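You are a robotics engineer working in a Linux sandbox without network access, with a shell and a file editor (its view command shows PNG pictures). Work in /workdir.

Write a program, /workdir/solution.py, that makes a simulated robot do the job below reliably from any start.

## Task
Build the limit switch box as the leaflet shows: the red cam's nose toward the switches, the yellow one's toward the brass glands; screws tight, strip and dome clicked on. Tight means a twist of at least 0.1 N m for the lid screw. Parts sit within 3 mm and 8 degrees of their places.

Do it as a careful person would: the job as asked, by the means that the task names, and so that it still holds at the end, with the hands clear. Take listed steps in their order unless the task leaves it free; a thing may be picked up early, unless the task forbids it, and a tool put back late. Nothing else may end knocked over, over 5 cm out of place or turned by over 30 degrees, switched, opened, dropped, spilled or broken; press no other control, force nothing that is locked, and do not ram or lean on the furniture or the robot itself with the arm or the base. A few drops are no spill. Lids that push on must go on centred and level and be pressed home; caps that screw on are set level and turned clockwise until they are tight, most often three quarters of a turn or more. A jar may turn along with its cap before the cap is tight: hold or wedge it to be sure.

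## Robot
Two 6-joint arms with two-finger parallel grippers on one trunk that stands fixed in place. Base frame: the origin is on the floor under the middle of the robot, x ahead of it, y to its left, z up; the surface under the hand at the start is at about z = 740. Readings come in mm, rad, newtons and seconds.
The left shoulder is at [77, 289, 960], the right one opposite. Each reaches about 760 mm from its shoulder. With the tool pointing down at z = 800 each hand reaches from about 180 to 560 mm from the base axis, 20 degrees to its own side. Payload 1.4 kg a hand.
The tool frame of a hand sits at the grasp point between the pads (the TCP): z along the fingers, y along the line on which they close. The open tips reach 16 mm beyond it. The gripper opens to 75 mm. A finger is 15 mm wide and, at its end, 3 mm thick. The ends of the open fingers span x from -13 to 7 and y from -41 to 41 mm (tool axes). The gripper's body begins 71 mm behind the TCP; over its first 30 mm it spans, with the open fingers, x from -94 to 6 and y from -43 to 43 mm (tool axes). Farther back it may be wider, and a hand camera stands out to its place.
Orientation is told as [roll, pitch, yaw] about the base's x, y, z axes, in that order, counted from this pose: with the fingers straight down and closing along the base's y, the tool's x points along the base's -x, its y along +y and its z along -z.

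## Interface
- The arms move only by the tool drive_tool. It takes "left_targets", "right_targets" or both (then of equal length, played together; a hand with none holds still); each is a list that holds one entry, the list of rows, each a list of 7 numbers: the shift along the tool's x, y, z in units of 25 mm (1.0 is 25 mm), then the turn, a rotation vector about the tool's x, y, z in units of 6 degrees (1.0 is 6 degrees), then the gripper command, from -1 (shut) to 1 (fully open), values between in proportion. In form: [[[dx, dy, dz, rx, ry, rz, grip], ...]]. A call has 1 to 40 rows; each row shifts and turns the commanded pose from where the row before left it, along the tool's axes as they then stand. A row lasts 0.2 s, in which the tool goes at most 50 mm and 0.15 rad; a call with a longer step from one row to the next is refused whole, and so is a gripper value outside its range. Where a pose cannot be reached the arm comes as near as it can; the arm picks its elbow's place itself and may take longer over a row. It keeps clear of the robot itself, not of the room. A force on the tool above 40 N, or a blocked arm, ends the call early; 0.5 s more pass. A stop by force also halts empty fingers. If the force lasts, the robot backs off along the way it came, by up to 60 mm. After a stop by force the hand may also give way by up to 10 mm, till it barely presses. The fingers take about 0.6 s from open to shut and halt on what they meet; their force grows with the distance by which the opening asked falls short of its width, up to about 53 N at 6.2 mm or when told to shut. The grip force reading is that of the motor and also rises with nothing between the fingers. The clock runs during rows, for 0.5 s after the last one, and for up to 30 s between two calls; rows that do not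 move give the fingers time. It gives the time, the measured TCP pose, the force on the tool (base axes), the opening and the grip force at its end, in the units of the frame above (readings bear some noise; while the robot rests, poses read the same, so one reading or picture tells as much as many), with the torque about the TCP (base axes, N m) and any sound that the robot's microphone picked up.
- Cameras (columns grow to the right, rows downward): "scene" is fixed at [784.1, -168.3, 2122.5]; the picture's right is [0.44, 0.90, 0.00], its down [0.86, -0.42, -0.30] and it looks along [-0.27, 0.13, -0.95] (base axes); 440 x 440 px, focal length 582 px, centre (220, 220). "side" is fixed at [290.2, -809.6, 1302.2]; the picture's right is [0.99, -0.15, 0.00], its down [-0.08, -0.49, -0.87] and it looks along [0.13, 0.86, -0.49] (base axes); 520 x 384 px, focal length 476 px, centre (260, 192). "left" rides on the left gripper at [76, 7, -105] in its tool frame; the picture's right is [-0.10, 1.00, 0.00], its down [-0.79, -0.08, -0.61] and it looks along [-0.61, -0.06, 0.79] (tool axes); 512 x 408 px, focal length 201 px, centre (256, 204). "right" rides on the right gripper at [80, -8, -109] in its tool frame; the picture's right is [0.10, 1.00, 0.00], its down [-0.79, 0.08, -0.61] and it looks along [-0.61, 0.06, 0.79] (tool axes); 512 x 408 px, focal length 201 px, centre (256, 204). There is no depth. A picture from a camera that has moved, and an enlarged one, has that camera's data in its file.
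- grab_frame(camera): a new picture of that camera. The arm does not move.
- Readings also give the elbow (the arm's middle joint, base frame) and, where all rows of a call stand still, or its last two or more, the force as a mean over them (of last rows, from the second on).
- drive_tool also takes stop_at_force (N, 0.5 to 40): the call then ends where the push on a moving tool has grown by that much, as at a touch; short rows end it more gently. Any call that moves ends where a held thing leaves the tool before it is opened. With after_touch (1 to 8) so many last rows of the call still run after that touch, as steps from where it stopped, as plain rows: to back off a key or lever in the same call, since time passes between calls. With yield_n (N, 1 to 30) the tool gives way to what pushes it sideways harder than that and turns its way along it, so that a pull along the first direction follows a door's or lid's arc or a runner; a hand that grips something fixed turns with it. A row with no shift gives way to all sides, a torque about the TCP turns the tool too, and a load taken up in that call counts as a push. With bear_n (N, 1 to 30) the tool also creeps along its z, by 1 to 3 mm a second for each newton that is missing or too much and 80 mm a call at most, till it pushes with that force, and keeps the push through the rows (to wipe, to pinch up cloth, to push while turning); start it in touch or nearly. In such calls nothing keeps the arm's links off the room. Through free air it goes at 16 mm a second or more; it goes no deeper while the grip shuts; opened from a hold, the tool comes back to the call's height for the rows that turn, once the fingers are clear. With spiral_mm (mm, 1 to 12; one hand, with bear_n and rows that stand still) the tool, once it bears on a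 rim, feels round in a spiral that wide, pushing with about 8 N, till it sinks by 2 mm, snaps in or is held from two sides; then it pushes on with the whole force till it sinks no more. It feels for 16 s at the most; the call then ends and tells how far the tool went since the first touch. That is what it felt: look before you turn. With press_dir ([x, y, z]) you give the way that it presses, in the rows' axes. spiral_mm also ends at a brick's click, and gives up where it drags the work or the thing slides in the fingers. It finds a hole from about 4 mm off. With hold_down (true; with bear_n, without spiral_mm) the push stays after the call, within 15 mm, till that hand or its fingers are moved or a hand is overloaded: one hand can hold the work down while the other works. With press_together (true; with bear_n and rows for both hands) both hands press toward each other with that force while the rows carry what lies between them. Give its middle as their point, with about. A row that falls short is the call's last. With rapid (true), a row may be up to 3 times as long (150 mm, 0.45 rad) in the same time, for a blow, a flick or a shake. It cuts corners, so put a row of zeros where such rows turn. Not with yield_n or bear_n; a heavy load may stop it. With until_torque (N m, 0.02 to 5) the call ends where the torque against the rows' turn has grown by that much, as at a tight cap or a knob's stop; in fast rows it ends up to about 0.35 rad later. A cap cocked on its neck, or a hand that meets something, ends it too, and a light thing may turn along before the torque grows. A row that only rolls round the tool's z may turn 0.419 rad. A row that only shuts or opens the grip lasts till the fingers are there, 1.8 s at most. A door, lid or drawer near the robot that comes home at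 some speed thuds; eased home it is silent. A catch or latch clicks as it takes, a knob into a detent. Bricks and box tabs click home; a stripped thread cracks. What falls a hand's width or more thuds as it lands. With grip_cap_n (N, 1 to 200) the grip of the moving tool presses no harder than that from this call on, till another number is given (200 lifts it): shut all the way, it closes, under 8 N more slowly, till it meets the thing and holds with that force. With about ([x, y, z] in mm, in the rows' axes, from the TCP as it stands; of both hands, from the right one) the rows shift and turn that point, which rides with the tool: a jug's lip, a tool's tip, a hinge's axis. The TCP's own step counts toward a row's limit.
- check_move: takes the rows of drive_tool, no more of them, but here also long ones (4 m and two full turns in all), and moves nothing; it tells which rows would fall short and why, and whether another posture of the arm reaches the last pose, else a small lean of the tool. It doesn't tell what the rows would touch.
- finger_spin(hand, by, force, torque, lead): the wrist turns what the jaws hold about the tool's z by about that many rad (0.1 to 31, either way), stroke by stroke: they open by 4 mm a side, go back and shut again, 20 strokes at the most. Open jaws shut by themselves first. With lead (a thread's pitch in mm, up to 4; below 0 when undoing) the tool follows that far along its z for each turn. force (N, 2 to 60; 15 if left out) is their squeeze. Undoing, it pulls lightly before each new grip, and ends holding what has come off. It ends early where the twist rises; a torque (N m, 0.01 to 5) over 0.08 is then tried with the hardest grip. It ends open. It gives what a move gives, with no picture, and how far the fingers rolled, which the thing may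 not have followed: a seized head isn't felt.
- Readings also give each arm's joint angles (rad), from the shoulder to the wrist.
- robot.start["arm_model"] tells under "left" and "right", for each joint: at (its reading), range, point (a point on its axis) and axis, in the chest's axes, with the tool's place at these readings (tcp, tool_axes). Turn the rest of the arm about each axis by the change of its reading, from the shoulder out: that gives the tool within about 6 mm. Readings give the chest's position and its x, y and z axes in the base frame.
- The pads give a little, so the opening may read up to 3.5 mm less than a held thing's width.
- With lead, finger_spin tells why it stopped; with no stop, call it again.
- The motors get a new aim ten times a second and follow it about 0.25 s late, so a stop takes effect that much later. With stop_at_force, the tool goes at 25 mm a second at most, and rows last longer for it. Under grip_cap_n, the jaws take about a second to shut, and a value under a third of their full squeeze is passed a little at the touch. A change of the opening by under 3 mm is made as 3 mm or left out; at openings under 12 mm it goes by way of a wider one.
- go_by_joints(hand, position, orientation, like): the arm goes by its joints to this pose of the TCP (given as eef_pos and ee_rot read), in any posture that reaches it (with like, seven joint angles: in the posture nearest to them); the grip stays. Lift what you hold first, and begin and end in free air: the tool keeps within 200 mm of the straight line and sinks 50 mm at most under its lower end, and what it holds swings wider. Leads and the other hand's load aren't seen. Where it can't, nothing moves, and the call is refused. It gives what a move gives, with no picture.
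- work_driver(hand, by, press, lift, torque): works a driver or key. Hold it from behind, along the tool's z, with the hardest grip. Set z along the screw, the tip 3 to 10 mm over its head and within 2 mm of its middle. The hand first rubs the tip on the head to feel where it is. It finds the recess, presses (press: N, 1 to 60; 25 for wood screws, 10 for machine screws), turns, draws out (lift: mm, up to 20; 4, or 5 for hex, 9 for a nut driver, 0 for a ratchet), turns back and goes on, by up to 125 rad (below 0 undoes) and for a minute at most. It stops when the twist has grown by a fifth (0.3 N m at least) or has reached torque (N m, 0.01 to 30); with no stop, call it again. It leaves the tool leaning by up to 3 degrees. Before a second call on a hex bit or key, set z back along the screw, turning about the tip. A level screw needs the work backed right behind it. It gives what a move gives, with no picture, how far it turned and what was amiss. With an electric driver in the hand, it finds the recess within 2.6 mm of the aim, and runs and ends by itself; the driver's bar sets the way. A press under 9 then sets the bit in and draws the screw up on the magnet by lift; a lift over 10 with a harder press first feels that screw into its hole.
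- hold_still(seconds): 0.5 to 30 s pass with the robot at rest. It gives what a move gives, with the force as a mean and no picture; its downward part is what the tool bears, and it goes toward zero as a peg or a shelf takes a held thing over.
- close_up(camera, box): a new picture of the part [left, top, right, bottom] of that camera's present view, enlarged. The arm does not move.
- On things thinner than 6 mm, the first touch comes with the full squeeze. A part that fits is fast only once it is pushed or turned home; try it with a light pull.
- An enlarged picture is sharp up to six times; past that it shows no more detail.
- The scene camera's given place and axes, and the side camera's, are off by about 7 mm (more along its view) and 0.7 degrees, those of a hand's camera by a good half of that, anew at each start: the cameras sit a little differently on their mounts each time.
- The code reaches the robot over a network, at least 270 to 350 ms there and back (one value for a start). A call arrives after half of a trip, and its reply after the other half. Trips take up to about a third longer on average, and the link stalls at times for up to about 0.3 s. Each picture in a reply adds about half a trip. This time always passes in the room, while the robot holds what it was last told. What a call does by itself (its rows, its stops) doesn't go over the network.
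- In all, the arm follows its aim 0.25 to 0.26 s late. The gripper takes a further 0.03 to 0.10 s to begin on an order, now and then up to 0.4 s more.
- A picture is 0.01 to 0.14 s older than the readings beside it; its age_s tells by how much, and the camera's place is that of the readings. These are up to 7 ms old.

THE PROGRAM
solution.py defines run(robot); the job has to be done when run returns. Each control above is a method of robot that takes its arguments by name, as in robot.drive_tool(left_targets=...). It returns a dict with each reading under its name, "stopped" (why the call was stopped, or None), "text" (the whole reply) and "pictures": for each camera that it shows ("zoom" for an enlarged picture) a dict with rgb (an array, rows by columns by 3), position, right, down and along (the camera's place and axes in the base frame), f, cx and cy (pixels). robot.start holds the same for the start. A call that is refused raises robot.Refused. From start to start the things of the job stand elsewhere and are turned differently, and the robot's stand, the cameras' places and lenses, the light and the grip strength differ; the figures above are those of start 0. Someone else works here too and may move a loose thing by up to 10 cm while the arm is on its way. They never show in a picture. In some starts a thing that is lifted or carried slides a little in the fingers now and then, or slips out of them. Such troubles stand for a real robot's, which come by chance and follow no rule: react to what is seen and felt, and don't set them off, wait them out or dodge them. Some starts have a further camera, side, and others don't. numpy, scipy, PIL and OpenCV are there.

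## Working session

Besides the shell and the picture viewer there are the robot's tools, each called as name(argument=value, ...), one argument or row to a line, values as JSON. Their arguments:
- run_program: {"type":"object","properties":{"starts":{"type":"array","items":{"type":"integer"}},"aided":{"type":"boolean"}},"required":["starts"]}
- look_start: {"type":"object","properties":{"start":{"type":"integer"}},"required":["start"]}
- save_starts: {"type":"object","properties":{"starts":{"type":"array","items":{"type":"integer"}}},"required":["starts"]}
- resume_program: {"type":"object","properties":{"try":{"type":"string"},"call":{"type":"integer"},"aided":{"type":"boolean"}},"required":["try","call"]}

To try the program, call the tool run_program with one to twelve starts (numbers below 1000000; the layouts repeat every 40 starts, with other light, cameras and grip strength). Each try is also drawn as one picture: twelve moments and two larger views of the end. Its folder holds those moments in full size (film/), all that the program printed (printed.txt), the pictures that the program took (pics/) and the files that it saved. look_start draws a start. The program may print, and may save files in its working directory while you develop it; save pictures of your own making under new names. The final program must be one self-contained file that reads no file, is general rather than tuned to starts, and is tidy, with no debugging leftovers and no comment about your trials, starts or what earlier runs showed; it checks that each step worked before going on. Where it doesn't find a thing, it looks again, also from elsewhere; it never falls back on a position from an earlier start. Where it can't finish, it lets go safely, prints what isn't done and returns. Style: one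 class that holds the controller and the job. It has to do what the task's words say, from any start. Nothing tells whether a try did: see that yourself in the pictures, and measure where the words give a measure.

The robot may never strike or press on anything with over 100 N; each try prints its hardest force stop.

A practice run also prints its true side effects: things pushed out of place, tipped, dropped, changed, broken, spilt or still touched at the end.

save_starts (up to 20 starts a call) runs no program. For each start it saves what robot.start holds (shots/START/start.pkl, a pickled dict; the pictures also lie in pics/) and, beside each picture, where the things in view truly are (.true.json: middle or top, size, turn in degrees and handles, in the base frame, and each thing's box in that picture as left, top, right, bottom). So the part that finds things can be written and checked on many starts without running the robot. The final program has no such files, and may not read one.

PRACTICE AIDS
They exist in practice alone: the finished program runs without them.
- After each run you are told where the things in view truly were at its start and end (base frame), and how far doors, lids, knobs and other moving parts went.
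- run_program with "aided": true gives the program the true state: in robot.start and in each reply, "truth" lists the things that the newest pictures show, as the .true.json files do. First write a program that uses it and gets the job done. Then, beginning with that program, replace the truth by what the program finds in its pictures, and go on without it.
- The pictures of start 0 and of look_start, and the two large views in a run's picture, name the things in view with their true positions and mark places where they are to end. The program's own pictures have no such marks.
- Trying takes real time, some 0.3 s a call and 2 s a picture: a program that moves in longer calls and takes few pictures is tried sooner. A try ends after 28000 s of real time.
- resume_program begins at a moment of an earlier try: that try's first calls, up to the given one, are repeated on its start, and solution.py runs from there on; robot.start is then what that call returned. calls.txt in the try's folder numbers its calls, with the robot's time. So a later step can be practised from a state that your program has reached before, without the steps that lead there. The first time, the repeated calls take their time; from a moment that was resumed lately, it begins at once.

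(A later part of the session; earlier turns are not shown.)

```bash
cd /workdir; cat src/d_models.py src/d_steps.py src/e_space.py
```

```text
# ---------------------------------------------------------------- what things look like
# Each thing stands upright on z = 0 in its own frame. The base's frame has the shaft on its z axis,
# the pins toward -x and the glands toward -y.

def base_bodies():
    body = lambda z: (rect(62.1, 44.1, corner=12.3), z)
    lip = lambda z: (rect(57.5, 39.4, corner=8.4), z)
    hollow = lambda z: (rect(55, 36.9, corner=5.6), z)
    bodies = [prism(rect(70, 40, corner=5), 0.5, 3.5, weight=0.5),
              loft(body(31), body(47.6), lip(47.6), lip(51.3), (rect(55.3, 37.2, corner=7), 52.6),
                   hollow(52.6), hollow(35.7), colour='grey'),
              prism(rect(9.5, 15.8, -33), 35.7, 39), turned((9, 35.7), (9, 39.5), colour='brass'),
              loft((rect(4, 4), 39.5), (rect(4, 4), 109.2), (rect(2.83, 2.83), 113)),
              loft((rect(10.4, 28.3, 35), 35.7), (rect(10.4, 28.3, 35), 43.3), (rect(9, 26.3, 35), 43.3),
                   (rect(7.5, 24.5, 35), 42), (rect(7.5, 24.5, 35), 39))]
    for s in BOTH:
        bodies += [prism(rect(12.75, 11, s * 74.75, corner=5), 36, 47.06), mark(ring(2.86, s * 78), 47.06),
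                   turned((1.44, 39), (1.44, 68.5), (0.64, 70), x=-35, y=s * 9.5, n=12),
                   prism(ring(6.5, n=6)[:, ::-1][::-1], 44.1, 49.1, colour='brass', at=pose(rot_x(90), [s * 24, 0, 38.5]))]
    return bodies


def switch_bodies():
    return [prism(rect(8, 14, 2), 0.6, 9.4, colour='blue'),
            turned((2.24, 2.5), (2.24, 7.5), x=15.15, y=9, n=16, colour='grey'),
            prism(rect(1, 2, 11, -2), 3.2, 6.8, colour='red'),
            prism(np.array([(10, -12), (10.5, -12), (14.3, 7.2), (13.8, 7.2)]), 2.5, 7.5),
            *[prism(rect(2.5, 2.36, -8.5, y), 4.8, 5.2, colour='brass') for y in (-9, 0, 9)],
            *[mark(ring(1.85, 0, s * 9.5, 16), 5, at=pose(rot_x(turn), [0, 0, 5])) for s in BOTH for turn in (0, 180)]]


def spacer_bodies():
    return [loft((rect(5.4, 13.4), 0), (rect(6, 14), 0.6), (rect(6, 14), 5.4), (rect(5.4, 13.4), 6), colour='white'),
            *[mark(ring(2.86, 0, s * 9.5, 16), 3, at=pose(rot_x(turn), [0, 0, 3]), weight=2.0)
              for s in BOTH for turn in (0, 180)]]


CAM_RAYS = np.array([rot_z(turn)[:2, 0] for turn in (-37.7, -14.1, 0, 14.1, 37.7, *np.linspace(45, 315, 25))])
CAM_RIM = CAM_RAYS * np.r_[11.5, 16.5, 17.2, 16.5, np.full(26, 11.5)][:, None]


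def cam_bodies(colour):
    """The square hole has its wider mouth below."""
    square, inset = CAM_RAYS / np.abs(CAM_RAYS).max(1, keepdims=True), CAM_RIM - 0.6 * CAM_RAYS
    return [loft((4.35 * square, 8), (4.35 * square, 1), (5.3 * square, 0), (inset, 0), (CAM_RIM, 0.6), (CAM_RIM, 15.4),
                 (inset, 16), (4.72 * square, 16), (4.35 * square, 15.6), (4.35 * square, 8), colour=colour)]


def strip_bodies():
    places = 8 * (np.arange(6) - 2.5)
    return [loft((rect(6, 23), 0), (rect(7, 24), 1), (rect(7, 24), 14.8), (rect(6, 23), 16), colour='green'),
            *[mark(ring(2.39, 0, y, 16), 16.05, 'grey') for y in places],
            *[mark(rect(2.4, 2, -9.55, y), 7, 'black', at=pose(rot_z(turn) @ rot_y(90))) for y in places for turn in (0, 180)]]


def lid_bodies():
    bodies = [prism(rect(62.2, 44.2, corner=12.6), 0, 40.5, colour='black'),
              turned((28, 43), (27, 53), n=48), turned((21.8, 53), (21.8, 56), (21, 57), (20, 57), (20, 53.1), n=48),
              mark(ring(6), 53.1), mark(rect(28.3, 10, 0, 21), 44.5, 'white', at=pose(rot_x(90)), weight=2.0)]
    for s in BOTH:
        bodies += [prism(rect(13.8, 11, s * 73.8, corner=5.2), 0.3, 5.15), mark(ring(3, s * 78), 5.15, weight=2.0)]
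    return bodies


def screw_bodies():
    return [turned((1.9, 0), (2.93, 1.5), (2.93, 15), (5.42, 15), (5.42, 17.9), (4.36, 19.05), colour='grey'),
            mark(ring(2.9, n=16), 19.05, weight=0.5)]


def drum_bodies():
    arc = ring(1, n=48)[np.arange(-6, 7)]
    return [turned((19, 0.3), (19, 22), n=48, colour='yellow'), mark(rect(17, 3.45), 24.1, 'black', weight=2.0),
            *[prism(s * np.r_[19.15 * arc, 18 * arc[::-1]], 4.8, 20.6, colour='red') for s in BOTH]]


def dome_bodies():
    return [turned((24.5, 0), (24.5, 2.5), n=48) | dict(clear=True),
            turned((24.45, 2.5), (24.4, 27.1), n=48, colour='glass') | dict(clear=True)]


def plate_bodies(half_x, half_y):
    return [prism(rect(half_x, half_y, corner=5), 0, 8, colour='plate'),
            *[mark(ring(3.7, a * (half_x - 7), b * (half_y - 7), 12), 9.5, weight=2.0) for a in BOTH for b in BOTH]]


def finger_bodies(opening):
    """The two fingers in the tool's frame."""
    levels = [(-72, 5.1, 4.8, 21.9, -43.3), (-33.4, 5.9, 1.8, 7.4, -10.2), (-7.6, 6.5, 0, 2.4, 15), (-6.6, 5.5, 0, 2, 16)]
    return [loft(*[(rect((front - back) / 2, (outer - inner) / 2, (front + back) / 2, s * (opening + outer + inner) / 2), z)
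                   for back, front, inner, outer, z in levels]) for s in BOTH]


UPRIGHT = np.eye(3)


def grip(centre, width, headings=(90,), rise=0, cost=0.0):
    """Ways to pinch a part: the point between the pads, the line on which they close, its width there, and a cost."""
    return [(np.array(centre, float), rot_z(turn) @ rot_y(-rise) @ [1, 0, 0], width, cost) for turn in headings]


def cam_grips():
    grips = grip((2, 0, 8), 16, [0], 90, 1)
    for turn, z in itertools.product((90, 76, -76, 63, -63, 24, -24, 0), (8, 12, 4)):
        line = rot_z(turn)[:, 0]
        nose = max((CAM_RIM @ line[:2]).max() - 11.5, 0)
        grips += grip(line * nose / 2 + z * UP, round(23 + nose), [turn], cost=0.15 * nose + 0.05 * abs(z - 8))
    return grips


def spins(count):
    return [pose(rot_z(360 * k / count)) for k in range(count)]


def kind(colour, bodies, spacing, blocks, rests=(UPRIGHT,), twins=spins(1), grips=(), squeeze=30,
         likes=(), telling=None, least=0.7):
    """What is known of a kind of thing.

    rests are the ways it may lie, the usual one first; twins are the poses in which it is the same as
    it is; squeeze is the force to hold it with. likes are the turns after which it looks much the same,
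    unless seen along the telling axis; least is the quality that a fit must have to be believed.
    """
    return dict(colour=colour, bodies=bodies, spacing=spacing, blocks=np.array(blocks, float), rests=rests,
                twins=np.array(twins), grips=list(grips), squeeze=squeeze, likes=[UPRIGHT, *likes], telling=telling, least=least)


def flips(height, twins):
    return twins + [twin @ pose(rot_x(180), height * UP) for twin in twins]


ALL_ROUND = range(0, 180, 15)
PLATES = ('rib plate', 'tube plate')
RIBS, TUBES = (-40, 15, 70), (35, 75)
KINDS = {
    'base': kind('grey', base_bodies(), 1.5, [
        block(70, 44, 0, 36, corner=5), block(4, 4, 36, 113), block(10.4, 28.3, 36, 43.3, 35), block(32, 4, 31, 46, 0, -46),
        *[part for s in BOTH for part in (block(3.5, 40, 36, 52.6, s * 58.5), block(58, 3.5, 36, 52.6, 0, s * 40.5),
                                          block(13, 11, 36, 47, s * 74.5, corner=5), post(1.5, 36, 70, -35, s * 9.5))]]),
    'leaflet': kind('white', [prism(rect(153, 209, 153), -3, 0, colour='white', at=pose(rot_y(-59), 1.5 * UP))], 5,
                    [block(104 - 0.3 * z, 214, 0, z + 20, 96 + 0.3 * z) for z in range(0, 260, 20)]),
    'driver': kind('orange', [prism(rect(20, 20, corner=6), 120, 224, colour='orange'), prism(rect(35, 53), 0, 69.5, colour='plate')],
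                   2.5, [block(37, 55, 0, 72), block(30, 26, 0, 232, -3, corner=12)], twins=spins(2)),
    'rib plate': kind('plate', plate_bodies(82.5, 107) + [prism(rect(13, 5, -50, y), 8, 14, weight=3.0) for y in RIBS], 2.5,
                      [block(82.5, 107, 0, 8, corner=5), *[block(13, 5, 8, 14, -50, y) for y in RIBS]]),
    'tube plate': kind('plate', plate_bodies(110, 106) + [body for y in TUBES for body in (
        turned((6.5, 8), (6.5, 25), x=-70, y=y, n=16, weight=4.0), mark(ring(3.3, -70, y, 12), 25, weight=6.0))], 2.5,
                       [block(110, 106, 0, 8, corner=5), *[post(7, 8, 26, -70, y) for y in TUBES]]),
    'lid': kind('black', lid_bodies(), 1.5,
                [block(62.2, 44.2, 0, 43, corner=12.6), block(87.6, 11, 0, 5.2, corner=5), post(27.5, 43, 53), post(21.8, 53, 57)],
                grips=grip((0, 0, 48.5), 55, ALL_ROUND), squeeze=200, likes=[rot_z(180)], telling=(0, 1, 0)),
    'drum': kind('yellow', drum_bodies(), 0.8, [post(19, 0, 24)], [UPRIGHT, rot_x(180), rot_x(90), rot_y(90)], spins(2),
                 grip((0, 0, 13), 38, ALL_ROUND)),
    'dome': kind('glass', dome_bodies(), 0.8, [post(24.5, 0, 30)], [UPRIGHT, rot_x(90)], spins(24),
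                 grip((0, 0, 15), 49), squeeze=20, likes=[rot_z(k) @ rot_x(18) for k in (0, 120, 240)], least=0.65),
    **{f'{colour} cam': kind(colour, cam_bodies(colour), 0.6, [post(11.5, 0, 16), block(9, 6, 0, 16, 8.2, corner=4)],
                             [UPRIGHT, rot_x(90) @ rot_z(-24)], grips=cam_grips(), likes=[rot_x(180)])
       for colour in ('red', 'yellow')},
    'strip': kind('green', strip_bodies(), 0.6, [block(7, 24, 0, 16)], [UPRIGHT, rot_y(90), rot_x(180)], spins(2),
                  grip((0, 0, 10.5), 14, [0]) + grip((0, 0, 10.5), 48) + grip((0, 0, 8), 48),
                  likes=[rot_y(turn) for turn in (90, 180, 270)]),
    'switch': kind('blue', switch_bodies(), 0.5, [block(8, 14, 0, 10, 2), block(14, 11.5, 2.5, 7.5, 3.3)],
                   [UPRIGHT, rot_x(180), rot_x(90), rot_x(-90)],
                   grips=grip((1, 0, 5), 28) + grip((1, 0, 7.5), 28, cost=0.5) + grip((5, 0, 5.5), 28, cost=0.5)
                   + grip((-2, 0, 5.5), 28, cost=0.5) + grip((2, 0, 5), 10, [0], 90, 1)),
    'spacer': kind('white', spacer_bodies(), 0.5, [block(6, 14, 0, 6)], [UPRIGHT, rot_y(90), rot_x(90)], flips(6, spins(2)),
                   [way for z in (3.7, 2.3) for way in grip((0, 0, z), 28) + grip((0, 0, z), 12, [0], cost=1)]),
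    'screw': kind('grey', screw_bodies(), 0.35, [post(2.9, 0, 15), post(5.5, 15, 19)], [rot_y(78), rot_x(180)], spins(24),
                  grip((0, 0, 16.5), 11) + grip((0, 0, 8), 5.8, cost=1), least=0.65),
}


@functools.cache
def model_of(name):
    model = shape(KINDS[name]['bodies'], KINDS[name]['spacing'])
    middle = (model['point'].min(0) + model['point'].max(0)) / 2
    radius, spacing = np.linalg.norm(model['point'] - middle, axis=1).max(), KINDS[name]['spacing']
    return dict(model, middle=middle, radius=radius, spacing=spacing, fine=max(0.2, 0.25 * spacing))


@functools.cache
def fingers_at(opening):
    return shape(finger_bodies(opening), 0.7)


@functools.lru_cache(2)
def box_model(parts):
    """The base with these parts on it, each told by its kind and the 16 numbers of its seat."""
    bodies = [placed(body, np.reshape(seat, (4, 4))) for name, *seat in parts for body in KINDS[name]['bodies']]
    return shape(KINDS['base']['bodies'] + bodies, 1.2)


# ---------------------------------------------------------------- the leaflet

def stage(kind_, at, turn=0, entry=0, clear=0, click=False):
    """A part's seat in the base's frame. entry is how far above it the part first meets its guides,
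    clear is how far above it the part is free of the box."""
    return dict(kind=kind_, seat=pose(rot_z(turn), at), entry=entry, clear=max(entry, clear), click=click)


STEPS = {
    'lower switch': stage('switch', (-35, 0, 40), entry=30),
    'spacer': stage('spacer', (-35, 0, 50), entry=20),
    'upper switch': stage('switch', (-35, 0, 56), entry=14),
    'red cam': stage('red cam', (0, 0, 40), 180, entry=73),
    'yellow cam': stage('yellow cam', (0, 0, 56), -90, entry=57),
    'strip': stage('strip', (35, 0, 39.8), entry=4.2, clear=13, click=True),
    'lid': stage('lid', (0, 0, 48), entry=21, clear=65),
    'first screw': stage('screw', (78, 0, 44), entry=9.6, clear=25),
    'second screw': stage('screw', (-78, 0, 44), entry=9.6, clear=25),
    'drum': stage('drum', (0, 0, 101.5), entry=11.5),
    'dome': stage('dome', (0, 0, 101), entry=24.5, click=True),
}
HEAD = 14.9     # a screw's length below its head
THREAD = 7.8    # how far it sinks from its seat till it is tight, 1 mm to the turn


# ---------------------------------------------------------------- keeping clear
# An obstacle is a pose and its blocks. What moves is a set of balls: rows of centre and radius.

WIDE = 75.0     # the gripper's full opening
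FAR = 40.0      # clearances are told up to this
MARGIN = 20.0   # the clearance kept on longer moves
HOVER = 72.0    # how far above a part on the table such a move ends
REGRIP = 4.0    # the cost of putting a part down to take it anew
PAD_POINTS = [(0, 6), (0, 4), (0, 2), (3, 4), (3.5, 2.5), (-3, 4)]     # across the pad, and from its end
PARKED = np.array([1.1, 0.1, 1.45, 1.4, 0, 0])
ANYTHING = np.array([block(400, 900, 700, 1020, x=830), block(400, 900, 700, 880, x=500)])
LOW_THINGS = np.array([block(400, 900, 700, 788, x=500), *[block(200, 200, 700, 870, 890, s * 640) for s in BOTH]])
TRUNK = np.array([block(125, 440, 785, 855, x=38), post(50, 855, 1700, x=-35),
                  *[post(55, 855, 1010, 60, s * 289) for s in BOTH]])


def distance(blocks, points):
    """Signed distance from each point to the nearest of the blocks."""
    def beyond(a, b):
        return np.hypot(np.maximum(a, 0), np.maximum(b, 0)) + np.minimum(np.maximum(a, b), 0)

    d = np.abs(points[..., None, :] - blocks[:, :3]) - blocks[:, 3:6]
    return beyond(beyond(d[..., 0], d[..., 1]) - blocks[:, 6], d[..., 2]).min(-1)


def bounds(blocks):
    half = blocks[:, 3:6] + blocks[:, 6:] * [1, 1, 0]
    return (blocks[:, :3] - half).min(0), (blocks[:, :3] + half).max(0)


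def clearance(balls, obstacles, floor=TABLE):
    """For each set of balls, the least gap to the floor and the obstacles."""
    centres, radii = balls[..., :3], balls[..., 3]
    room = np.minimum((centres[..., 2] - radii).min(1) - floor, FAR)
    low_end, high_end = centres - radii[..., None] - FAR, centres + radii[..., None] + FAR
    for X, blocks in obstacles:
        low, high = bounds(blocks)
        middle, half = apply(X, (low + high) / 2), np.abs(X[:3, :3]) @ (high - low) / 2
        sets, which = np.nonzero(low_end[..., 2] < middle[2] + half[2])
        near = ((low_end[sets, which] < middle + half) & (high_end[sets, which] > middle - half)).all(1)
        sets, which = sets[near], which[near]
        np.minimum.at(room, sets, distance(blocks, apply(inverse(X), centres[sets, which])) - radii[sets, which])
    return room


def between(balls, others):
    """For each set of balls, the least gap to the other balls."""
    apart = np.linalg.norm(balls[..., :, None, :3] - others[..., None, :, :3], axis=-1)
    return (apart - balls[..., :, None, 3] - others[..., None, :, 3]).min((-1, -2))


def carried(X, balls):
    """Balls that ride on each of the poses X."""
    centres = balls[:, :3] @ np.swapaxes(X[..., :3, :3], -1, -2) + X[..., None, :3, 3]
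    return np.concatenate([centres, np.broadcast_to(balls[:, 3:], centres.shape[:-1] + (1,))], -1)


def filling(blocks):
    """Balls that roughly fill the blocks."""
    balls = []
    for row in blocks:
        half = row[3:6] + row[6] * np.array([1, 1, 0])
        radius = np.clip(half.min(), 4, 16)
        steps = [np.linspace(-h, h, int(np.ceil(h / radius)) + 1) for h in np.maximum(half - radius, 0)]
        centres = np.stack(np.meshgrid(*steps), -1).reshape(-1, 3) + row[:3]
        balls.append(np.c_[centres, np.full(len(centres), radius)])
    return np.vstack(balls)


GRIPPER = np.array([*[(x, y, -82, 17) for x in (-80, -56, -32, -8) for y in (-30, 0, 30)],
                    (-87, 0, -100, 28), (20, 0, -122, 18), (50, 0, -120, 18), (85, 0, -115, 32),
                    *[(-44, 0, z, 38) for z in (-110, -140, -170)]], float)


@functools.lru_cache(64)
def hand_balls(opening):
    """The hand in the tool's frame; the last ones are the gripper's body and the camera."""
    balls = []
    for z, back, inner, outer, count in [(14.8, -7.8, 0, 2.4, 4), (11, -11, 0, 3.2, 5), (6, -16, 0.4, 4.2, 5),
                                         (0, -22, 1, 5.4, 6), (-8, -32, 1.6, 7.4, 7), (-18, -44, 1, 12, 5),
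                                         (-30, -60, 1, 18, 5), (-45, -94, 2, 25, 5), (-60, -94, 0, 26, 5)]:
        radius = (outer - inner) / 2
        balls += [(x, s * (opening + outer + inner) / 2, z, radius)
                  for x in np.linspace(back + radius, 6.5 - radius, count) for s in BOTH]
    return np.vstack([balls, GRIPPER])


@functools.cache
def holds(name):
    """The ways to hold a kind of part: the tool's poses in the part's frame, the part's width there, and a cost."""
    ways = []
    for centre, line, width, cost in KINDS[name]['grips']:
        across = unit(cross(line, UP if abs(line[2]) < 0.9 else np.array([1.0, 0, 0])))
        for side, turn, (aside, depth) in itertools.product(BOTH, range(0, 360, 15), PAD_POINTS):
            along = rot(line * np.radians(turn)) @ across
            R = np.c_[cross(side * line, along), side * line, along]
            ways.append((pose(R, centre - R @ [aside, 0, 16 - depth]), width,
                         cost + 0.04 * (6 - depth) ** 2 + 0.02 * aside ** 2))
    tools, widths, costs = (np.array(column) for column in zip(*ways))
    balls = np.array([carried(tool, hand_balls(width + 3)) for tool, width in zip(tools, widths)])
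    fits = clearance(balls, [(np.eye(4), KINDS[name]['blocks'])], -np.inf) > 0.2
    return tools[fits], widths[fits], costs[fits]


def way_out(tools):
    """The way that is nearest to straight up for each tool, with the fingers moving in their own plane."""
    return unit(UP - tools[..., 2:3, 1] * tools[..., :3, 1])


def link_balls(arm, q):
    """Tool poses for the true joint angles q, and balls round upper arm, forearm and wrist."""
    X, chain = forward(arm, q)
    shoulder, elbow, pitch, wrist = np.moveaxis(chain, -2, 0)
    motor = (axis_turns(2, q[..., 0]) @ axis_turns(1, q[..., 1:4].sum(-1) - np.pi))[..., :, 0]
    centres = [shoulder + t * (elbow - shoulder) for t in (0.5, 0.75, 1)]
    centres += [elbow + t * (pitch - elbow) for t in (0.2, 0.4, 0.6, 0.8, 1)] + [wrist + 35 * motor, wrist + 70 * motor]
    radii = np.broadcast_to(np.array([45, 45, 55, 45, 40, 40, 40, 50, 45, 45])[:, None], q.shape[:-1] + (10, 1))
    return X, np.concatenate([np.stack(centres, -2), radii], -1)


def shortest_way(nodes, length, is_free):
    """The shortest chain of free straight steps from the first node to the second, or None."""
    cost, checked = length(nodes[:, None] - nodes) + 20, set()
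    for _ in range(150):
        before = dijkstra(cost, indices=0, return_predecessors=True)[1]
        if before[1] < 0:
            break
        way = [1]
        while way[-1]:
            way.append(before[way[-1]])
        for a, b in zip(way, way[1:]):
            if (a, b) not in checked and not is_free(nodes[a], nodes[b]):
                cost[a, b] = cost[b, a] = np.inf
                break
            checked.add((a, b))
        else:
            return nodes[way[::-1]]
    return None
```

```bash
cd /workdir; cat src/c_search.py src/e_tfind.py src/f_robot.py
```

```text
# ---------------------------------------------------------------- searching a picture for a shape
# A colour is a range each of log(red / green), log(blue / green), and log brightness over the picture's median.

COLOURS = dict(table=((-0.07, 0.01), (-0.21, -0.11), (-0.7, 0.4)), plate=((-0.3, -0.14), (0.12, 0.33), (-1, 1)),
               blue=((-0.6, -0.15), (0.38, 1), (-2, 2)), red=((0.5, 3), (-0.3, 0.3), (-3, 3)),
               yellow=((-0.02, 0.35), (-3, -0.7), (-1, 2)), brass=((0.06, 0.3), (-0.8, -0.33), (-1, 1)),
               green=((-2, -0.35), (-0.9, -0.1), (-2, 2)), orange=((0.4, 1.2), (-2, -0.4), (-1, 1)),
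               white=((-0.06, 0.06), (-0.07, 0.06), (0.2, 3)), grey=((-0.06, 0.04), (-0.06, 0.07), (-1, 1)),
               black=((-0.08, 0.06), (-0.05, 0.13), (-3, -0.35)), glass=((-0.14, -0.08), (-0.05, 0.05), (-0.3, 0.5)))


def looking_at(view, point, radius, scale):
    """The view as a camera aimed at the point would give it, with scale pixels to the mm there."""
    eye, axes = view['camera'][:3, 3], view['camera'][:3, :3]
    R = swing(axes[:, 2], point - eye) @ axes
    f, half = scale * np.linalg.norm(point - eye), int(radius * scale)
    lens = lambda focal, c: np.array([[focal, 0, c[0]], [0, focal, c[1]], [0, 0, 1]])
    warp = lens(view['f'], view['centre']) @ axes.T @ R @ np.linalg.inv(lens(f, (half, half)))
    frame, flags = (2 * half + 1,) * 2, cv2.INTER_LINEAR | cv2.WARP_INVERSE_MAP
    rgb = cv2.GaussianBlur(view['rgb'], (0, 0), max(0.35 * view['f'] / f, 0.3))
    rgb = cv2.warpPerspective(rgb, warp, frame, flags=flags, borderMode=cv2.BORDER_REPLICATE)
    aimed = make_view(dict(rgb=rgb, f=f, cx=half + 0.5, cy=half + 0.5), pose(R, eye))
    shown = cv2.warpPerspective(np.ones(view['rgb'].shape[:2], np.float32), warp, frame, flags=flags)
    return dict(aimed, blockers=view['blockers'], tint=view['tint'], shown=shown)


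def edge_maps(view):
    """For eight directions, how clearly an edge with that normal runs near each pixel."""
    grey = view['image'].mean(2, keepdims=True)
    layers = np.dstack([grey, 1.2 * (view['image'] - grey)])
    gx, gy = (cv2.Sobel(layers, cv2.CV_32F, *order) / 4 for order in ((1, 0), (0, 1)))
    xx, xy, yy = (gx * gx).sum(2), (gx * gy).sum(2), (gy * gy).sum(2)
    maps = []
    for a in np.arange(8) * np.pi / 8:
        across = float(np.cos(a) ** 2) * xx + float(np.sin(2 * a)) * xy + float(np.sin(a) ** 2) * yy
        clear = np.maximum(across - 6 * (xx + yy - across), 0)
        near = cv2.blur(cv2.dilate(clear / (clear + 0.12 ** 2), np.ones((3, 3))), (3, 3)) * view['shown']
        maps.append(near - 0.6 * cv2.blur(near, (17, 17)))
    return maps


def likeness(view, colour):
    """How well each pixel has this colour, from 0 to 1."""
    if 'hues' not in view:
        red, green, blue = cv2.split(cv2.GaussianBlur(view['image'], (0, 0), 0.8))
        view['hues'] = red - green - view['tint'][0], blue - green - view['tint'][1], green - view['tint'][2]
    off = 0
    for hue, (low, high), soft in zip(view['hues'], COLOURS[colour], (0.03, 0.03, 0.08)):
        off = off + (np.maximum(np.maximum(low - hue, hue - high), 0) / (soft + 0.15 * min(abs(low), abs(high)))) ** 2
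    return np.exp(-0.5 * off)


def search(model, guesses, view, reach, keep=5):
    """Slides the model at each guessed pose over the picture, up to reach mm; gives the best poses."""
    middle = model['point'].mean(0)
    radius = np.linalg.norm(model['point'] - middle, axis=1).max()
    scale = 34 / radius
    centre = np.mean([apply(X, middle) for X in guesses], 0)
    aimed = looking_at(view, centre, reach + 1.7 * radius, scale)
    span, eye = int(reach * scale), view['camera'][:3, 3]
    colours, paint = np.unique(model['colour'], return_inverse=True)
    maps = np.array(edge_maps(aimed) + [likeness(aimed, colour) * aimed['shown'] for colour in colours], np.float32)
    windows = np.lib.stride_tricks.sliding_window_view(maps, (2 * span + 1,) * 2, (1, 2))
    found = []
    for X in guesses:
        index = visible_edges(model, X, aimed, 110)[0]
        if len(index) < 10:
            continue
        points = apply(X, model['point'][index])
        pixels = project(aimed, points)
        along = project(aimed, points + 0.1 * model['tangent'][index] @ X[:3, :3].T) - pixels
        layer = np.round(np.arctan2(along[:, 0], -along[:, 1]) * 8 / np.pi).astype(int) % 8
        spots = visible_spots(model, X, aimed, 40)
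        pixels = np.vstack([pixels, project(aimed, apply(X, model['spot'][spots]))])
        u, v = np.clip(np.round(pixels).astype(int) - span, 0, windows.shape[1] - 1).T
        weight = np.r_[model['weight'][index] / model['weight'][index].sum(), np.full(len(spots), 0.4) / max(len(spots), 1)]
        score = np.tensordot(weight.astype(np.float32), windows[np.r_[layer, 8 + paint[spots]], v, u], 1)
        shift = np.array(np.unravel_index(score.argmax(), score.shape))[::-1] - span
        here = apply(X, middle)
        there = eye + unit(rays(aimed, project(aimed, here) + shift)) * np.linalg.norm(here - eye)
        found.append((score.max(), pose(at=eye) @ pose(swing(here - eye, there - eye)) @ pose(at=-eye) @ X))
    best = []
    for _, X in sorted(found, key=lambda pair: -pair[0]):
        if all(np.abs(gap(X, Y) / ([0.15 * radius] * 3 + [0.25] * 3)).max() > 1 for Y in best):
            best.append(X)
            if len(best) == keep:
                break
    return best


def best_fit(model, guesses, views, reach, fine=0.2, prior=None, hops=8):
    """The best fit from several guesses. It is then jolted, in case it has caught on neighbouring edges."""
    def rough(X, far):
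        X, score, H = fit_pose(model, X, views, far, 2.5 * fine, prior, 200)
        strain = gap(X, prior[0]) @ prior[1] @ gap(X, prior[0]) if prior else 0
        return X, score - 0.004 * strain, H

    X, score, H = max((rough(X, reach) for X in guesses), key=lambda fit: fit[1])
    dice = np.random.default_rng(0)
    levers = np.r_[1, 1, 1, np.full(3, np.sqrt(np.var(model['point'], 0).sum()))]
    for hop in range(hops if score > 0 else 0):
        firm, ways = np.linalg.eigh(H / np.outer(levers, levers))
        jolt = ways @ (dice.normal(size=6) / np.sqrt(firm / firm[-1] + 0.04)) / levers * reach / 5
        X, score, H = max((X, score, H), rough(nudged(X, jolt), reach * 0.6), key=lambda fit: fit[1])
    return fit_pose(model, X, views, 5 * fine, fine, prior)


def visible_spots(model, X, view, limit=200):
    """Indices of the model's coloured spots that the view shows."""
    eye = apply(inverse(X), view['camera'][:3, 3])
    index = np.flatnonzero((unit(eye - model['spot']) * model['facing']).sum(1) > 0.2)
    index = index[in_frame(view, project(view, apply(X, model['spot'][index])))]
    index = index[::len(index) // (2 * limit) + 1]
    faces = np.vstack([model['faces'], apply(inverse(X), view['blockers'])])
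    return index[~hidden(model['spot'][index], faces, eye)]


def colour_match(model, X, view):
    """The share of the model's visible spots that have their colour in the view."""
    index = visible_spots(model, X, view)
    u, v = np.round(project(view, apply(X, model['spot'][index]))).astype(int).T
    colours = model['colour'][index]
    return sum(likeness(view, colour)[v, u][colours == colour].sum() for colour in set(colours)) / max(len(index), 1)


# ---------------------------------------------------------------- finding things on the table

SMALL = 50.0     # things of a lesser radius may lie any way up


def table_tint(view):
    """How far this camera's picture of the table is off the table's usual colour."""
    red, green, blue = view['image'].reshape(-1, 3).T
    off = np.c_[red - green, blue - green] - np.mean(COLOURS['table'][:2], 1)
    tint = np.zeros(2)
    for spread_ in (0.1, 0.06, 0.04):
        weight = np.exp(-0.5 * (((off - tint) / [spread_, 1.5 * spread_]) ** 2).sum(1)) * (green > np.median(green) - 0.3)
        tint = weight @ off / (weight.sum() + 1e-3 * len(weight))
    return tint


def resting(name, R, place):
    """The pose of a thing that lies on the table turned by R, with its middle over this place."""
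    model = model_of(name)
    return pose(R, [*(place - R @ model['middle'])[:2], TABLE - (model['point'] @ R[2]).min()])


def leads(name, view, centre, reach):
    """Places within reach of the centre where the view shows a patch of this kind's colour and size."""
    model, colour = model_of(name), KINDS[name]['colour']
    spots = apply(resting(name, KINDS[name]['rests'][0], centre), model['spot'][model['colour'] == colour])
    extent = np.sqrt(np.var(spots, 0).sum())
    pitch = extent / 5
    steps = np.arange(-reach - 3 * extent, reach + 3 * extent, pitch)
    grid = np.stack(np.broadcast_arrays(*np.meshgrid(centre[0] + steps, centre[1] + steps), spots[:, 2].mean() + 6), -1)
    blur = 0.4 * pitch * view['f'] / np.linalg.norm(centre - view['camera'][:3, 3])

    def level(like):
        return cv2.remap(cv2.GaussianBlur(like, (0, 0), blur), project(view, grid).astype(np.float32), None, cv2.INTER_LINEAR)

    like = level(likeness(view, colour))
    heat = cv2.GaussianBlur(like, (0, 0), 2.5) - 0.8 * cv2.GaussianBlur(like, (0, 0), 7)
    if model['radius'] < SMALL:
        band = np.abs(np.hypot(*np.mgrid[-12:13, -12:13]) - 10) < 2
        ground = level(np.maximum(likeness(view, 'table'), likeness(view, 'plate')))
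        heat *= cv2.filter2D(ground, -1, band / band.sum()) ** 3
    peak = (heat == cv2.dilate(heat, np.ones((9, 9)))) & (heat > 0.04) & (np.abs(grid - centre)[..., :2].max(-1) < reach)
    return list(zip(heat[peak], grid[peak]))


def judge(name, X, views):
    """How well a pose fits the views.

    First its quality, about 1 for a good fit: the share of its edges and colours that are found.
    Then its evidence, for choosing between poses of one thing: how much of the pictures it explains.
    """
    model, marks = model_of(name), []
    for view in views:
        match = match_edges(model, X, view, 3 * model['fine'], 250)
        if match:
            points = apply(X, model['point'][match['index']])
            found = edge_errors(match, points, 1.5 * model['fine'])[3]
            along = model['tangent'][match['index']] @ X[:3, :3].T
            length = match['weight'] * np.linalg.norm(cross(along, unit(points - view['camera'][:3, 3])), axis=1)
            length *= model['spacing'] * match['stride'] / (10 * model['radius'])
            shown = in_sight(view, apply(X, model['point'][::len(model['point']) // 60])).mean()
            colours = 0.3 * colour_match(model, X, view)
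            marks.append((found @ length / length.sum() + colours, (found - 0.4) @ length + colours * shown, shown))
    if not marks:
        return 0.0, -1.0
    quality, evidence, shown = np.array(marks).T
    return quality @ shown / (shown.sum() + 1e-6) * min(1.0, 0.4 + shown.max()), evidence.sum() / len(views)


def recognise(name, view, place, reach):
    """The best fit in one view of a thing that lies about this place: its evidence and pose."""
    model, best = model_of(name), (-1.0, None)
    small = model['radius'] < SMALL
    for number, rest in enumerate(KINDS[name]['rests']):
        round_ = len(KINDS[name]['twins']) > 4 and abs(rest[2, 2]) > 0.99
        guesses = [resting(name, rot_z(turn) @ rest, place) for turn in range(0, 1 if round_ else 360, 15 if small else 10)]
        level = apply(guesses[0], model['middle'])[2]
        for X in search(model, guesses, view, reach, 3 if small else 6):
            R = rot_z(heading(X @ pose(rest.T))) @ rest
            X = resting(name, R, on_level(view, project(view, apply(X, model['middle'])), level))
            prior = X, firmness([30, 30, 6], [12, 12, 30] if small else [2, 2, 20])
            X = fit_pose(model, X, [view], 0.2 * model['radius'], 2 * model['fine'], prior, 150)[0]
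            best = max(best, (judge(name, X, [view])[1] - 0.04 * (number > 0), X), key=lambda fit: fit[0])
    return best


def sweep(name, views, taken):
    """Finds a large flat thing that stands about square to the robot: its colour ends at its outline."""
    rim, pitch = shape(KINDS[name]['bodies'][:1], 20)['point'], 8
    inward = 14 * unit(rim.mean(0) - rim)
    grid = np.stack(np.meshgrid(np.arange(100.0, 1050, pitch), np.arange(-750.0, 750, pitch), TABLE), -1)[:, :, 0]
    likes = [cv2.GaussianBlur(likeness(view, KINDS[name]['colour']), (0, 0), 2) - 0.5 for view in views]
    free = ~taken(grid.reshape(-1, 3) + 4 * UP).reshape(grid.shape[:2])

    @functools.cache
    def mosaic(height):
        seen = np.array([cv2.remap(like, project(view, grid + height * UP).astype(np.float32), None, cv2.INTER_LINEAR)
                         for like, view in zip(likes, views)])
        return seen.sum(0) / np.maximum((seen != 0).sum(0), 1)

    def total(points):
        return sum(np.roll(mosaic(10 * round(z / 10)), (-round(y / pitch), -round(x / pitch)), (0, 1)) for x, y, z in points)

    turns = [rot_z(turn) for turn in range(-24, 25, 4)]
    scores = np.array([(total((rim + inward) @ R.T) - total((rim - inward) @ R.T)) * free for R in turns]) / len(rim)
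    turn, row, column = np.unravel_index(scores.argmax(), scores.shape)
    X = pose(turns[turn], grid[row, column])
    return scores.max(), fit_pose(model_of(name), X, views, 12, 2, (X, firmness([10, 10, 1], [0.3, 0.3, 3])), 150)[0]


def track(model, X, firm, view, reach):
    """Finds a thing anew in a view, within reach mm of where it was. Returns its pose, score and firmness."""
    guesses = [X] + search(model, [X], view, reach, 1)
    X, score, H = best_fit(model, guesses, [view], min(reach, 0.2 * model['radius']), model['fine'], (X, firm), 4)
    return X, score, firm + H / 4


def identify(name, X, views):
    """Which way a thing lies, about where X puts it. Returns the quality, pose and firmness of the best fit."""
    model, fits = model_of(name), []
    place, about_middle = apply(X, model['middle']), pose(at=model['middle'])
    guesses = [X] + [recognise(name, view, place, 0.5 * model['radius'] + 8)[1] for view in views]
    guesses = [Y @ about_middle @ pose(turn) @ inverse(about_middle)
               for Y in guesses if Y is not None for turn in KINDS[name]['likes']]
    for number, Y in enumerate(guesses):
        if all(size(gap(Y @ twin, earlier), 40) > 8 for earlier in guesses[:number] for twin in KINDS[name]['twins']):
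            firm, marks = firmness(6, 15), []
            for view in (*views, views[0]):
                Y, _, firm = track(model, Y, loosened(firm, 1.5, 0.7), view, 9)
                marks.append(judge(name, Y, [view]))
            quality, evidence = np.array(marks[1:]).T
            fits.append((evidence.mean() - 0.03 * (Y[2, 2] < 0.7), quality.min(), Y, firm))
    return max(fits, key=lambda fit: fit[0])[1:]


class Assembler:
    """Builds the limit switch box with both arms, guided by the cameras on the hands."""

    def __init__(self, robot):
        self.robot, self.now = robot, robot.start
        chest, pictures = np.array(robot.start['chest position']), robot.start['pictures']
        self.arms = {hand: arm_geometry(robot.start['arm_model'][hand], chest) for hand in HANDS}
        self.lens = {hand: make_view(pictures[hand], camera_pose(pictures[hand])) for hand in HANDS}
        self.tints = {hand: table_tint(self.lens[hand]) for hand in HANDS}
        self.stated_mount = {hand: inverse(self.read(hand)) @ self.lens[hand]['camera'] for hand in HANDS}
        self.mount = dict(self.stated_mount)    # each camera's pose in the frame of its fingers
        self.aim = {hand: self.read(hand) for hand in HANDS}    # what the motors were last told
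        self.opening = dict.fromkeys(HANDS, WIDE)
        self.things = {}                        # by name: kind, pose X, and whether it is part of the box yet
        self.load = None                        # hand, name and pose in the hand of the part being carried
        self.unseen = ANYTHING                  # room that may hold things not yet found
        self.sightings = []                     # of the base, to learn the arms' errors from
        self.parked = set()
        self.heard = ''                         # the replies to the last move
        self.dice = np.random.default_rng(0)

    # ------------------------------------------------------------ moving

    def read(self, hand):
        """The tool's pose as the motors read it."""
        roll, pitch, yaw = np.degrees(self.now[f'{hand}_ee_rot'])
        return pose(rot_z(yaw) @ rot_y(pitch) @ rot_x(roll) @ DOWN, self.now[f'{hand}_eef_pos'])

    def joints(self, hand):
        return backward(self.arms[hand], self.read(hand))[0]

    def tool(self, hand):
        """Where the tool truly is."""
        return true_pose(self.arms[hand], self.read(hand))

    def width(self, hand):
        return self.now[f'{hand}_grip_width']

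    def drive(self, hand, q, openings=None, **options):
        """Drives through rows of motor angles. Returns why the move was stopped, if it was."""
        path = np.concatenate([[self.aim[hand]], forward(self.arms[hand], q)[0]])
        openings = [self.opening[hand]] * len(q) if openings is None else openings
        rows = [np.round([*(step[:3, 3] / 25), *(np.degrees(rotvec(step)) / 6), opening / 37.5 - 1], 5).tolist()
                for step, opening in zip(inverse(path[:-1]) @ path[1:], openings)]
        self.opening[hand] = openings[-1]
        self.parked.discard(hand)
        self.heard = ''
        for first in range(0, len(rows), 40):
            self.now = self.robot.drive_tool(**{f'{hand}_targets': [rows[first:first + 40]]}, **options)
            self.heard += self.now['text']
            if self.now['stopped']:
                break
        self.aim[hand] = self.read(hand) if self.now['stopped'] else path[-1]
        if self.load and self.load['hand'] == hand:
            name = self.load['name']
            self.things[name]['X'] = self.tool(hand) @ self.load['G']
            if self.width(hand) < 0.4 * self.load['width']:
                self.load = None
                raise RuntimeError(f'the {name} slipped out of the fingers')
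        return self.now['stopped']

    def glide(self, hand, goal, pace=10.0, sway=0.0, calm=0):
        """Moves the aim in a straight line, by pace mm a row and circling by sway mm.

        In calm rows more the circling dies away, which leaves each joint in the middle of its play.
        """
        here = true_pose(self.arms[hand], self.aim[hand])
        step = gap(here, goal)
        count = int(size(step, 200) / pace) + 1
        path = np.array([nudged(here, step * min((k + 1) / count, 1)) for k in range(count + calm + 1)])
        path = shifted(path, circling(np.r_[np.full(count, sway), 2 * 0.85 ** np.arange(calm), 0]))
        stopped = self.drive(hand, motor_joints(self.arms[hand], path)[0])
        if stopped:
            raise RuntimeError(f'the {hand} hand was stopped: {stopped}')

    def reach(self, hand, goal, within=1.5, pace=10.0):
        """Glides through free air, and comes to rest at the goal."""
        for _ in range(3):
            self.glide(hand, goal, pace, calm=9)
            miss = size(gap(self.tool(hand), goal), 40)
            self.aim[hand] = self.read(hand)
            if miss < within:
                return
        if miss > within + 3:
            raise RuntimeError(f'the {hand} hand did not get where it should')

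    def set_grip(self, hand, opening, **options):
        q = backward(self.arms[hand], self.aim[hand])[0]
        self.drive(hand, np.tile(q, (2, 1)), [min(opening, WIDE)] * 2, **options)

    def obstacles(self, but=()):
        but = [*but, self.load and self.load['name']]
        return [(thing['X'], KINDS[thing['kind']]['blocks']) for name, thing in self.things.items() if name not in but]

    def arm_balls(self, hand, q, own):
        X, links = link_balls(self.arms[hand], q + joint_errors(self.arms[hand], q))
        return np.concatenate([carried(X, own), links], -2)

    def room(self, hand, q, own=None, but=(), alone=True):
        """The arm's clearance at rows of motor angles.

        With own, the hand's balls for work among the things, only what has been seen counts.
        """
        fixed = TRUNK
        if own is None:
            own, fixed = hand_balls(self.width(hand)), np.vstack([TRUNK, self.unseen])
            if self.load and self.load['hand'] == hand:
                blocks = KINDS[self.things[self.load['name']]['kind']]['blocks']
                own = np.vstack([carried(self.load['G'], filling(blocks)), own])
        balls = self.arm_balls(hand, q, own)
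        large = balls[:, len(own) - len(GRIPPER):]
        room = np.minimum(clearance(balls, [(np.eye(4), fixed), *self.obstacles(but)]),
                          between(large[:, :16], large[:, -10:-3]) + 15)
        if not alone:
            other = HANDS[hand == 'left']
            room = np.minimum(room, between(large, self.arm_balls(other, self.joints(other), hand_balls(WIDE)[-30:])))
        return room

    def route(self, hand, goal):
        """Motor angles that lead clear of everything to the goal, close together; or None."""
        arm, ends = self.arms[hand], np.array([self.joints(hand), goal])
        places, rooms = forward(arm, ends)[0][:, :3, 3], self.room(hand, ends, alone=False)

        def length(step):
            return np.linalg.norm(step * [500, 500, 400, 250, 200, 130], axis=-1)

        def line(a, b, pitch):
            return np.linspace(a, b, int(length(b - a) / pitch) + 2)

        def spare(q):
            away = np.linalg.norm(forward(arm, q)[0][:, None, :3, 3] - places, axis=-1)
            return self.room(hand, q, alone=False) - np.minimum((rooms - 2 + 0.2 * away).min(1), MARGIN)

        raised = np.array([motor_joints(arm, shifted(true_pose(arm, forward(arm, end)[0]), lift * UP))[0]
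                           for lift in (30, 70, 120, 180) for end in ends])
        back = np.vstack([ends + lean * np.array([0, -1, 0.2, 0.8, 0, 0]) for lean in (0.15, 0.35, 0.6)])
        for strays in (0, 40, 150):
            lifted = np.vstack([raised, back])
            share = self.dice.uniform(0, 1, (strays, 1))
            a, b = lifted[self.dice.integers(len(lifted), size=(2, strays))]
            nodes = np.vstack([lifted, a + share * (b - a) + self.dice.normal(0, 0.2, (strays, 6))])
            nodes = np.clip(nodes, arm['limits'][:, 0] + 0.06, arm['limits'][:, 1] - 0.06)
            nodes = nodes[(nodes[:, 2] > arm['bend'] + 0.35) & (spare(nodes) > 0)]
            way = shortest_way(np.vstack([ends, nodes]), length, lambda a, b: spare(line(a, b, 14)).min() > 0)
            if way is not None:
                return np.vstack([line(a, b, 7)[:-1] for a, b in zip(way, way[1:])] + [goal])
        return None

    def travel(self, hand, goal):
        """Goes to these motor angles, the slower the nearer to things. Tells whether there was a way."""
        self.park(HANDS[hand == 'left'])
        return self.follow(hand, self.route(hand, goal))

    def follow(self, hand, way):
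        if way is None:
            return False
        X = forward(self.arms[hand], way)[0]
        steps = np.array([gap(a, b) for a, b in zip(X, X[1:])])
        pace = np.clip(self.room(hand, way[1:]), 10, 36)
        rows = np.cumsum(np.r_[0, np.maximum(np.linalg.norm(steps[:, :3], axis=1),
                                             np.linalg.norm(steps[:, 3:], axis=1) * 280) / pace + 1e-6])
        marks = np.linspace(0, rows[-1], int(rows[-1]) + 2)[1:]
        stopped = self.drive(hand, np.array([np.interp(marks, rows, angles) for angles in way.T]).T)
        if stopped:
            raise RuntimeError(f'the {hand} arm was stopped on its way: {stopped}')
        return True

    def park(self, hand):
        """Takes an idle arm out to its own side."""
        if hand not in self.parked:
            goal = PARKED * [1 if hand == 'left' else -1, 1, 1, 1, 1, 1]
            if not self.follow(hand, self.route(hand, goal)):
                raise RuntimeError(f'no way to park the {hand} arm')
            self.parked.add(hand)
```

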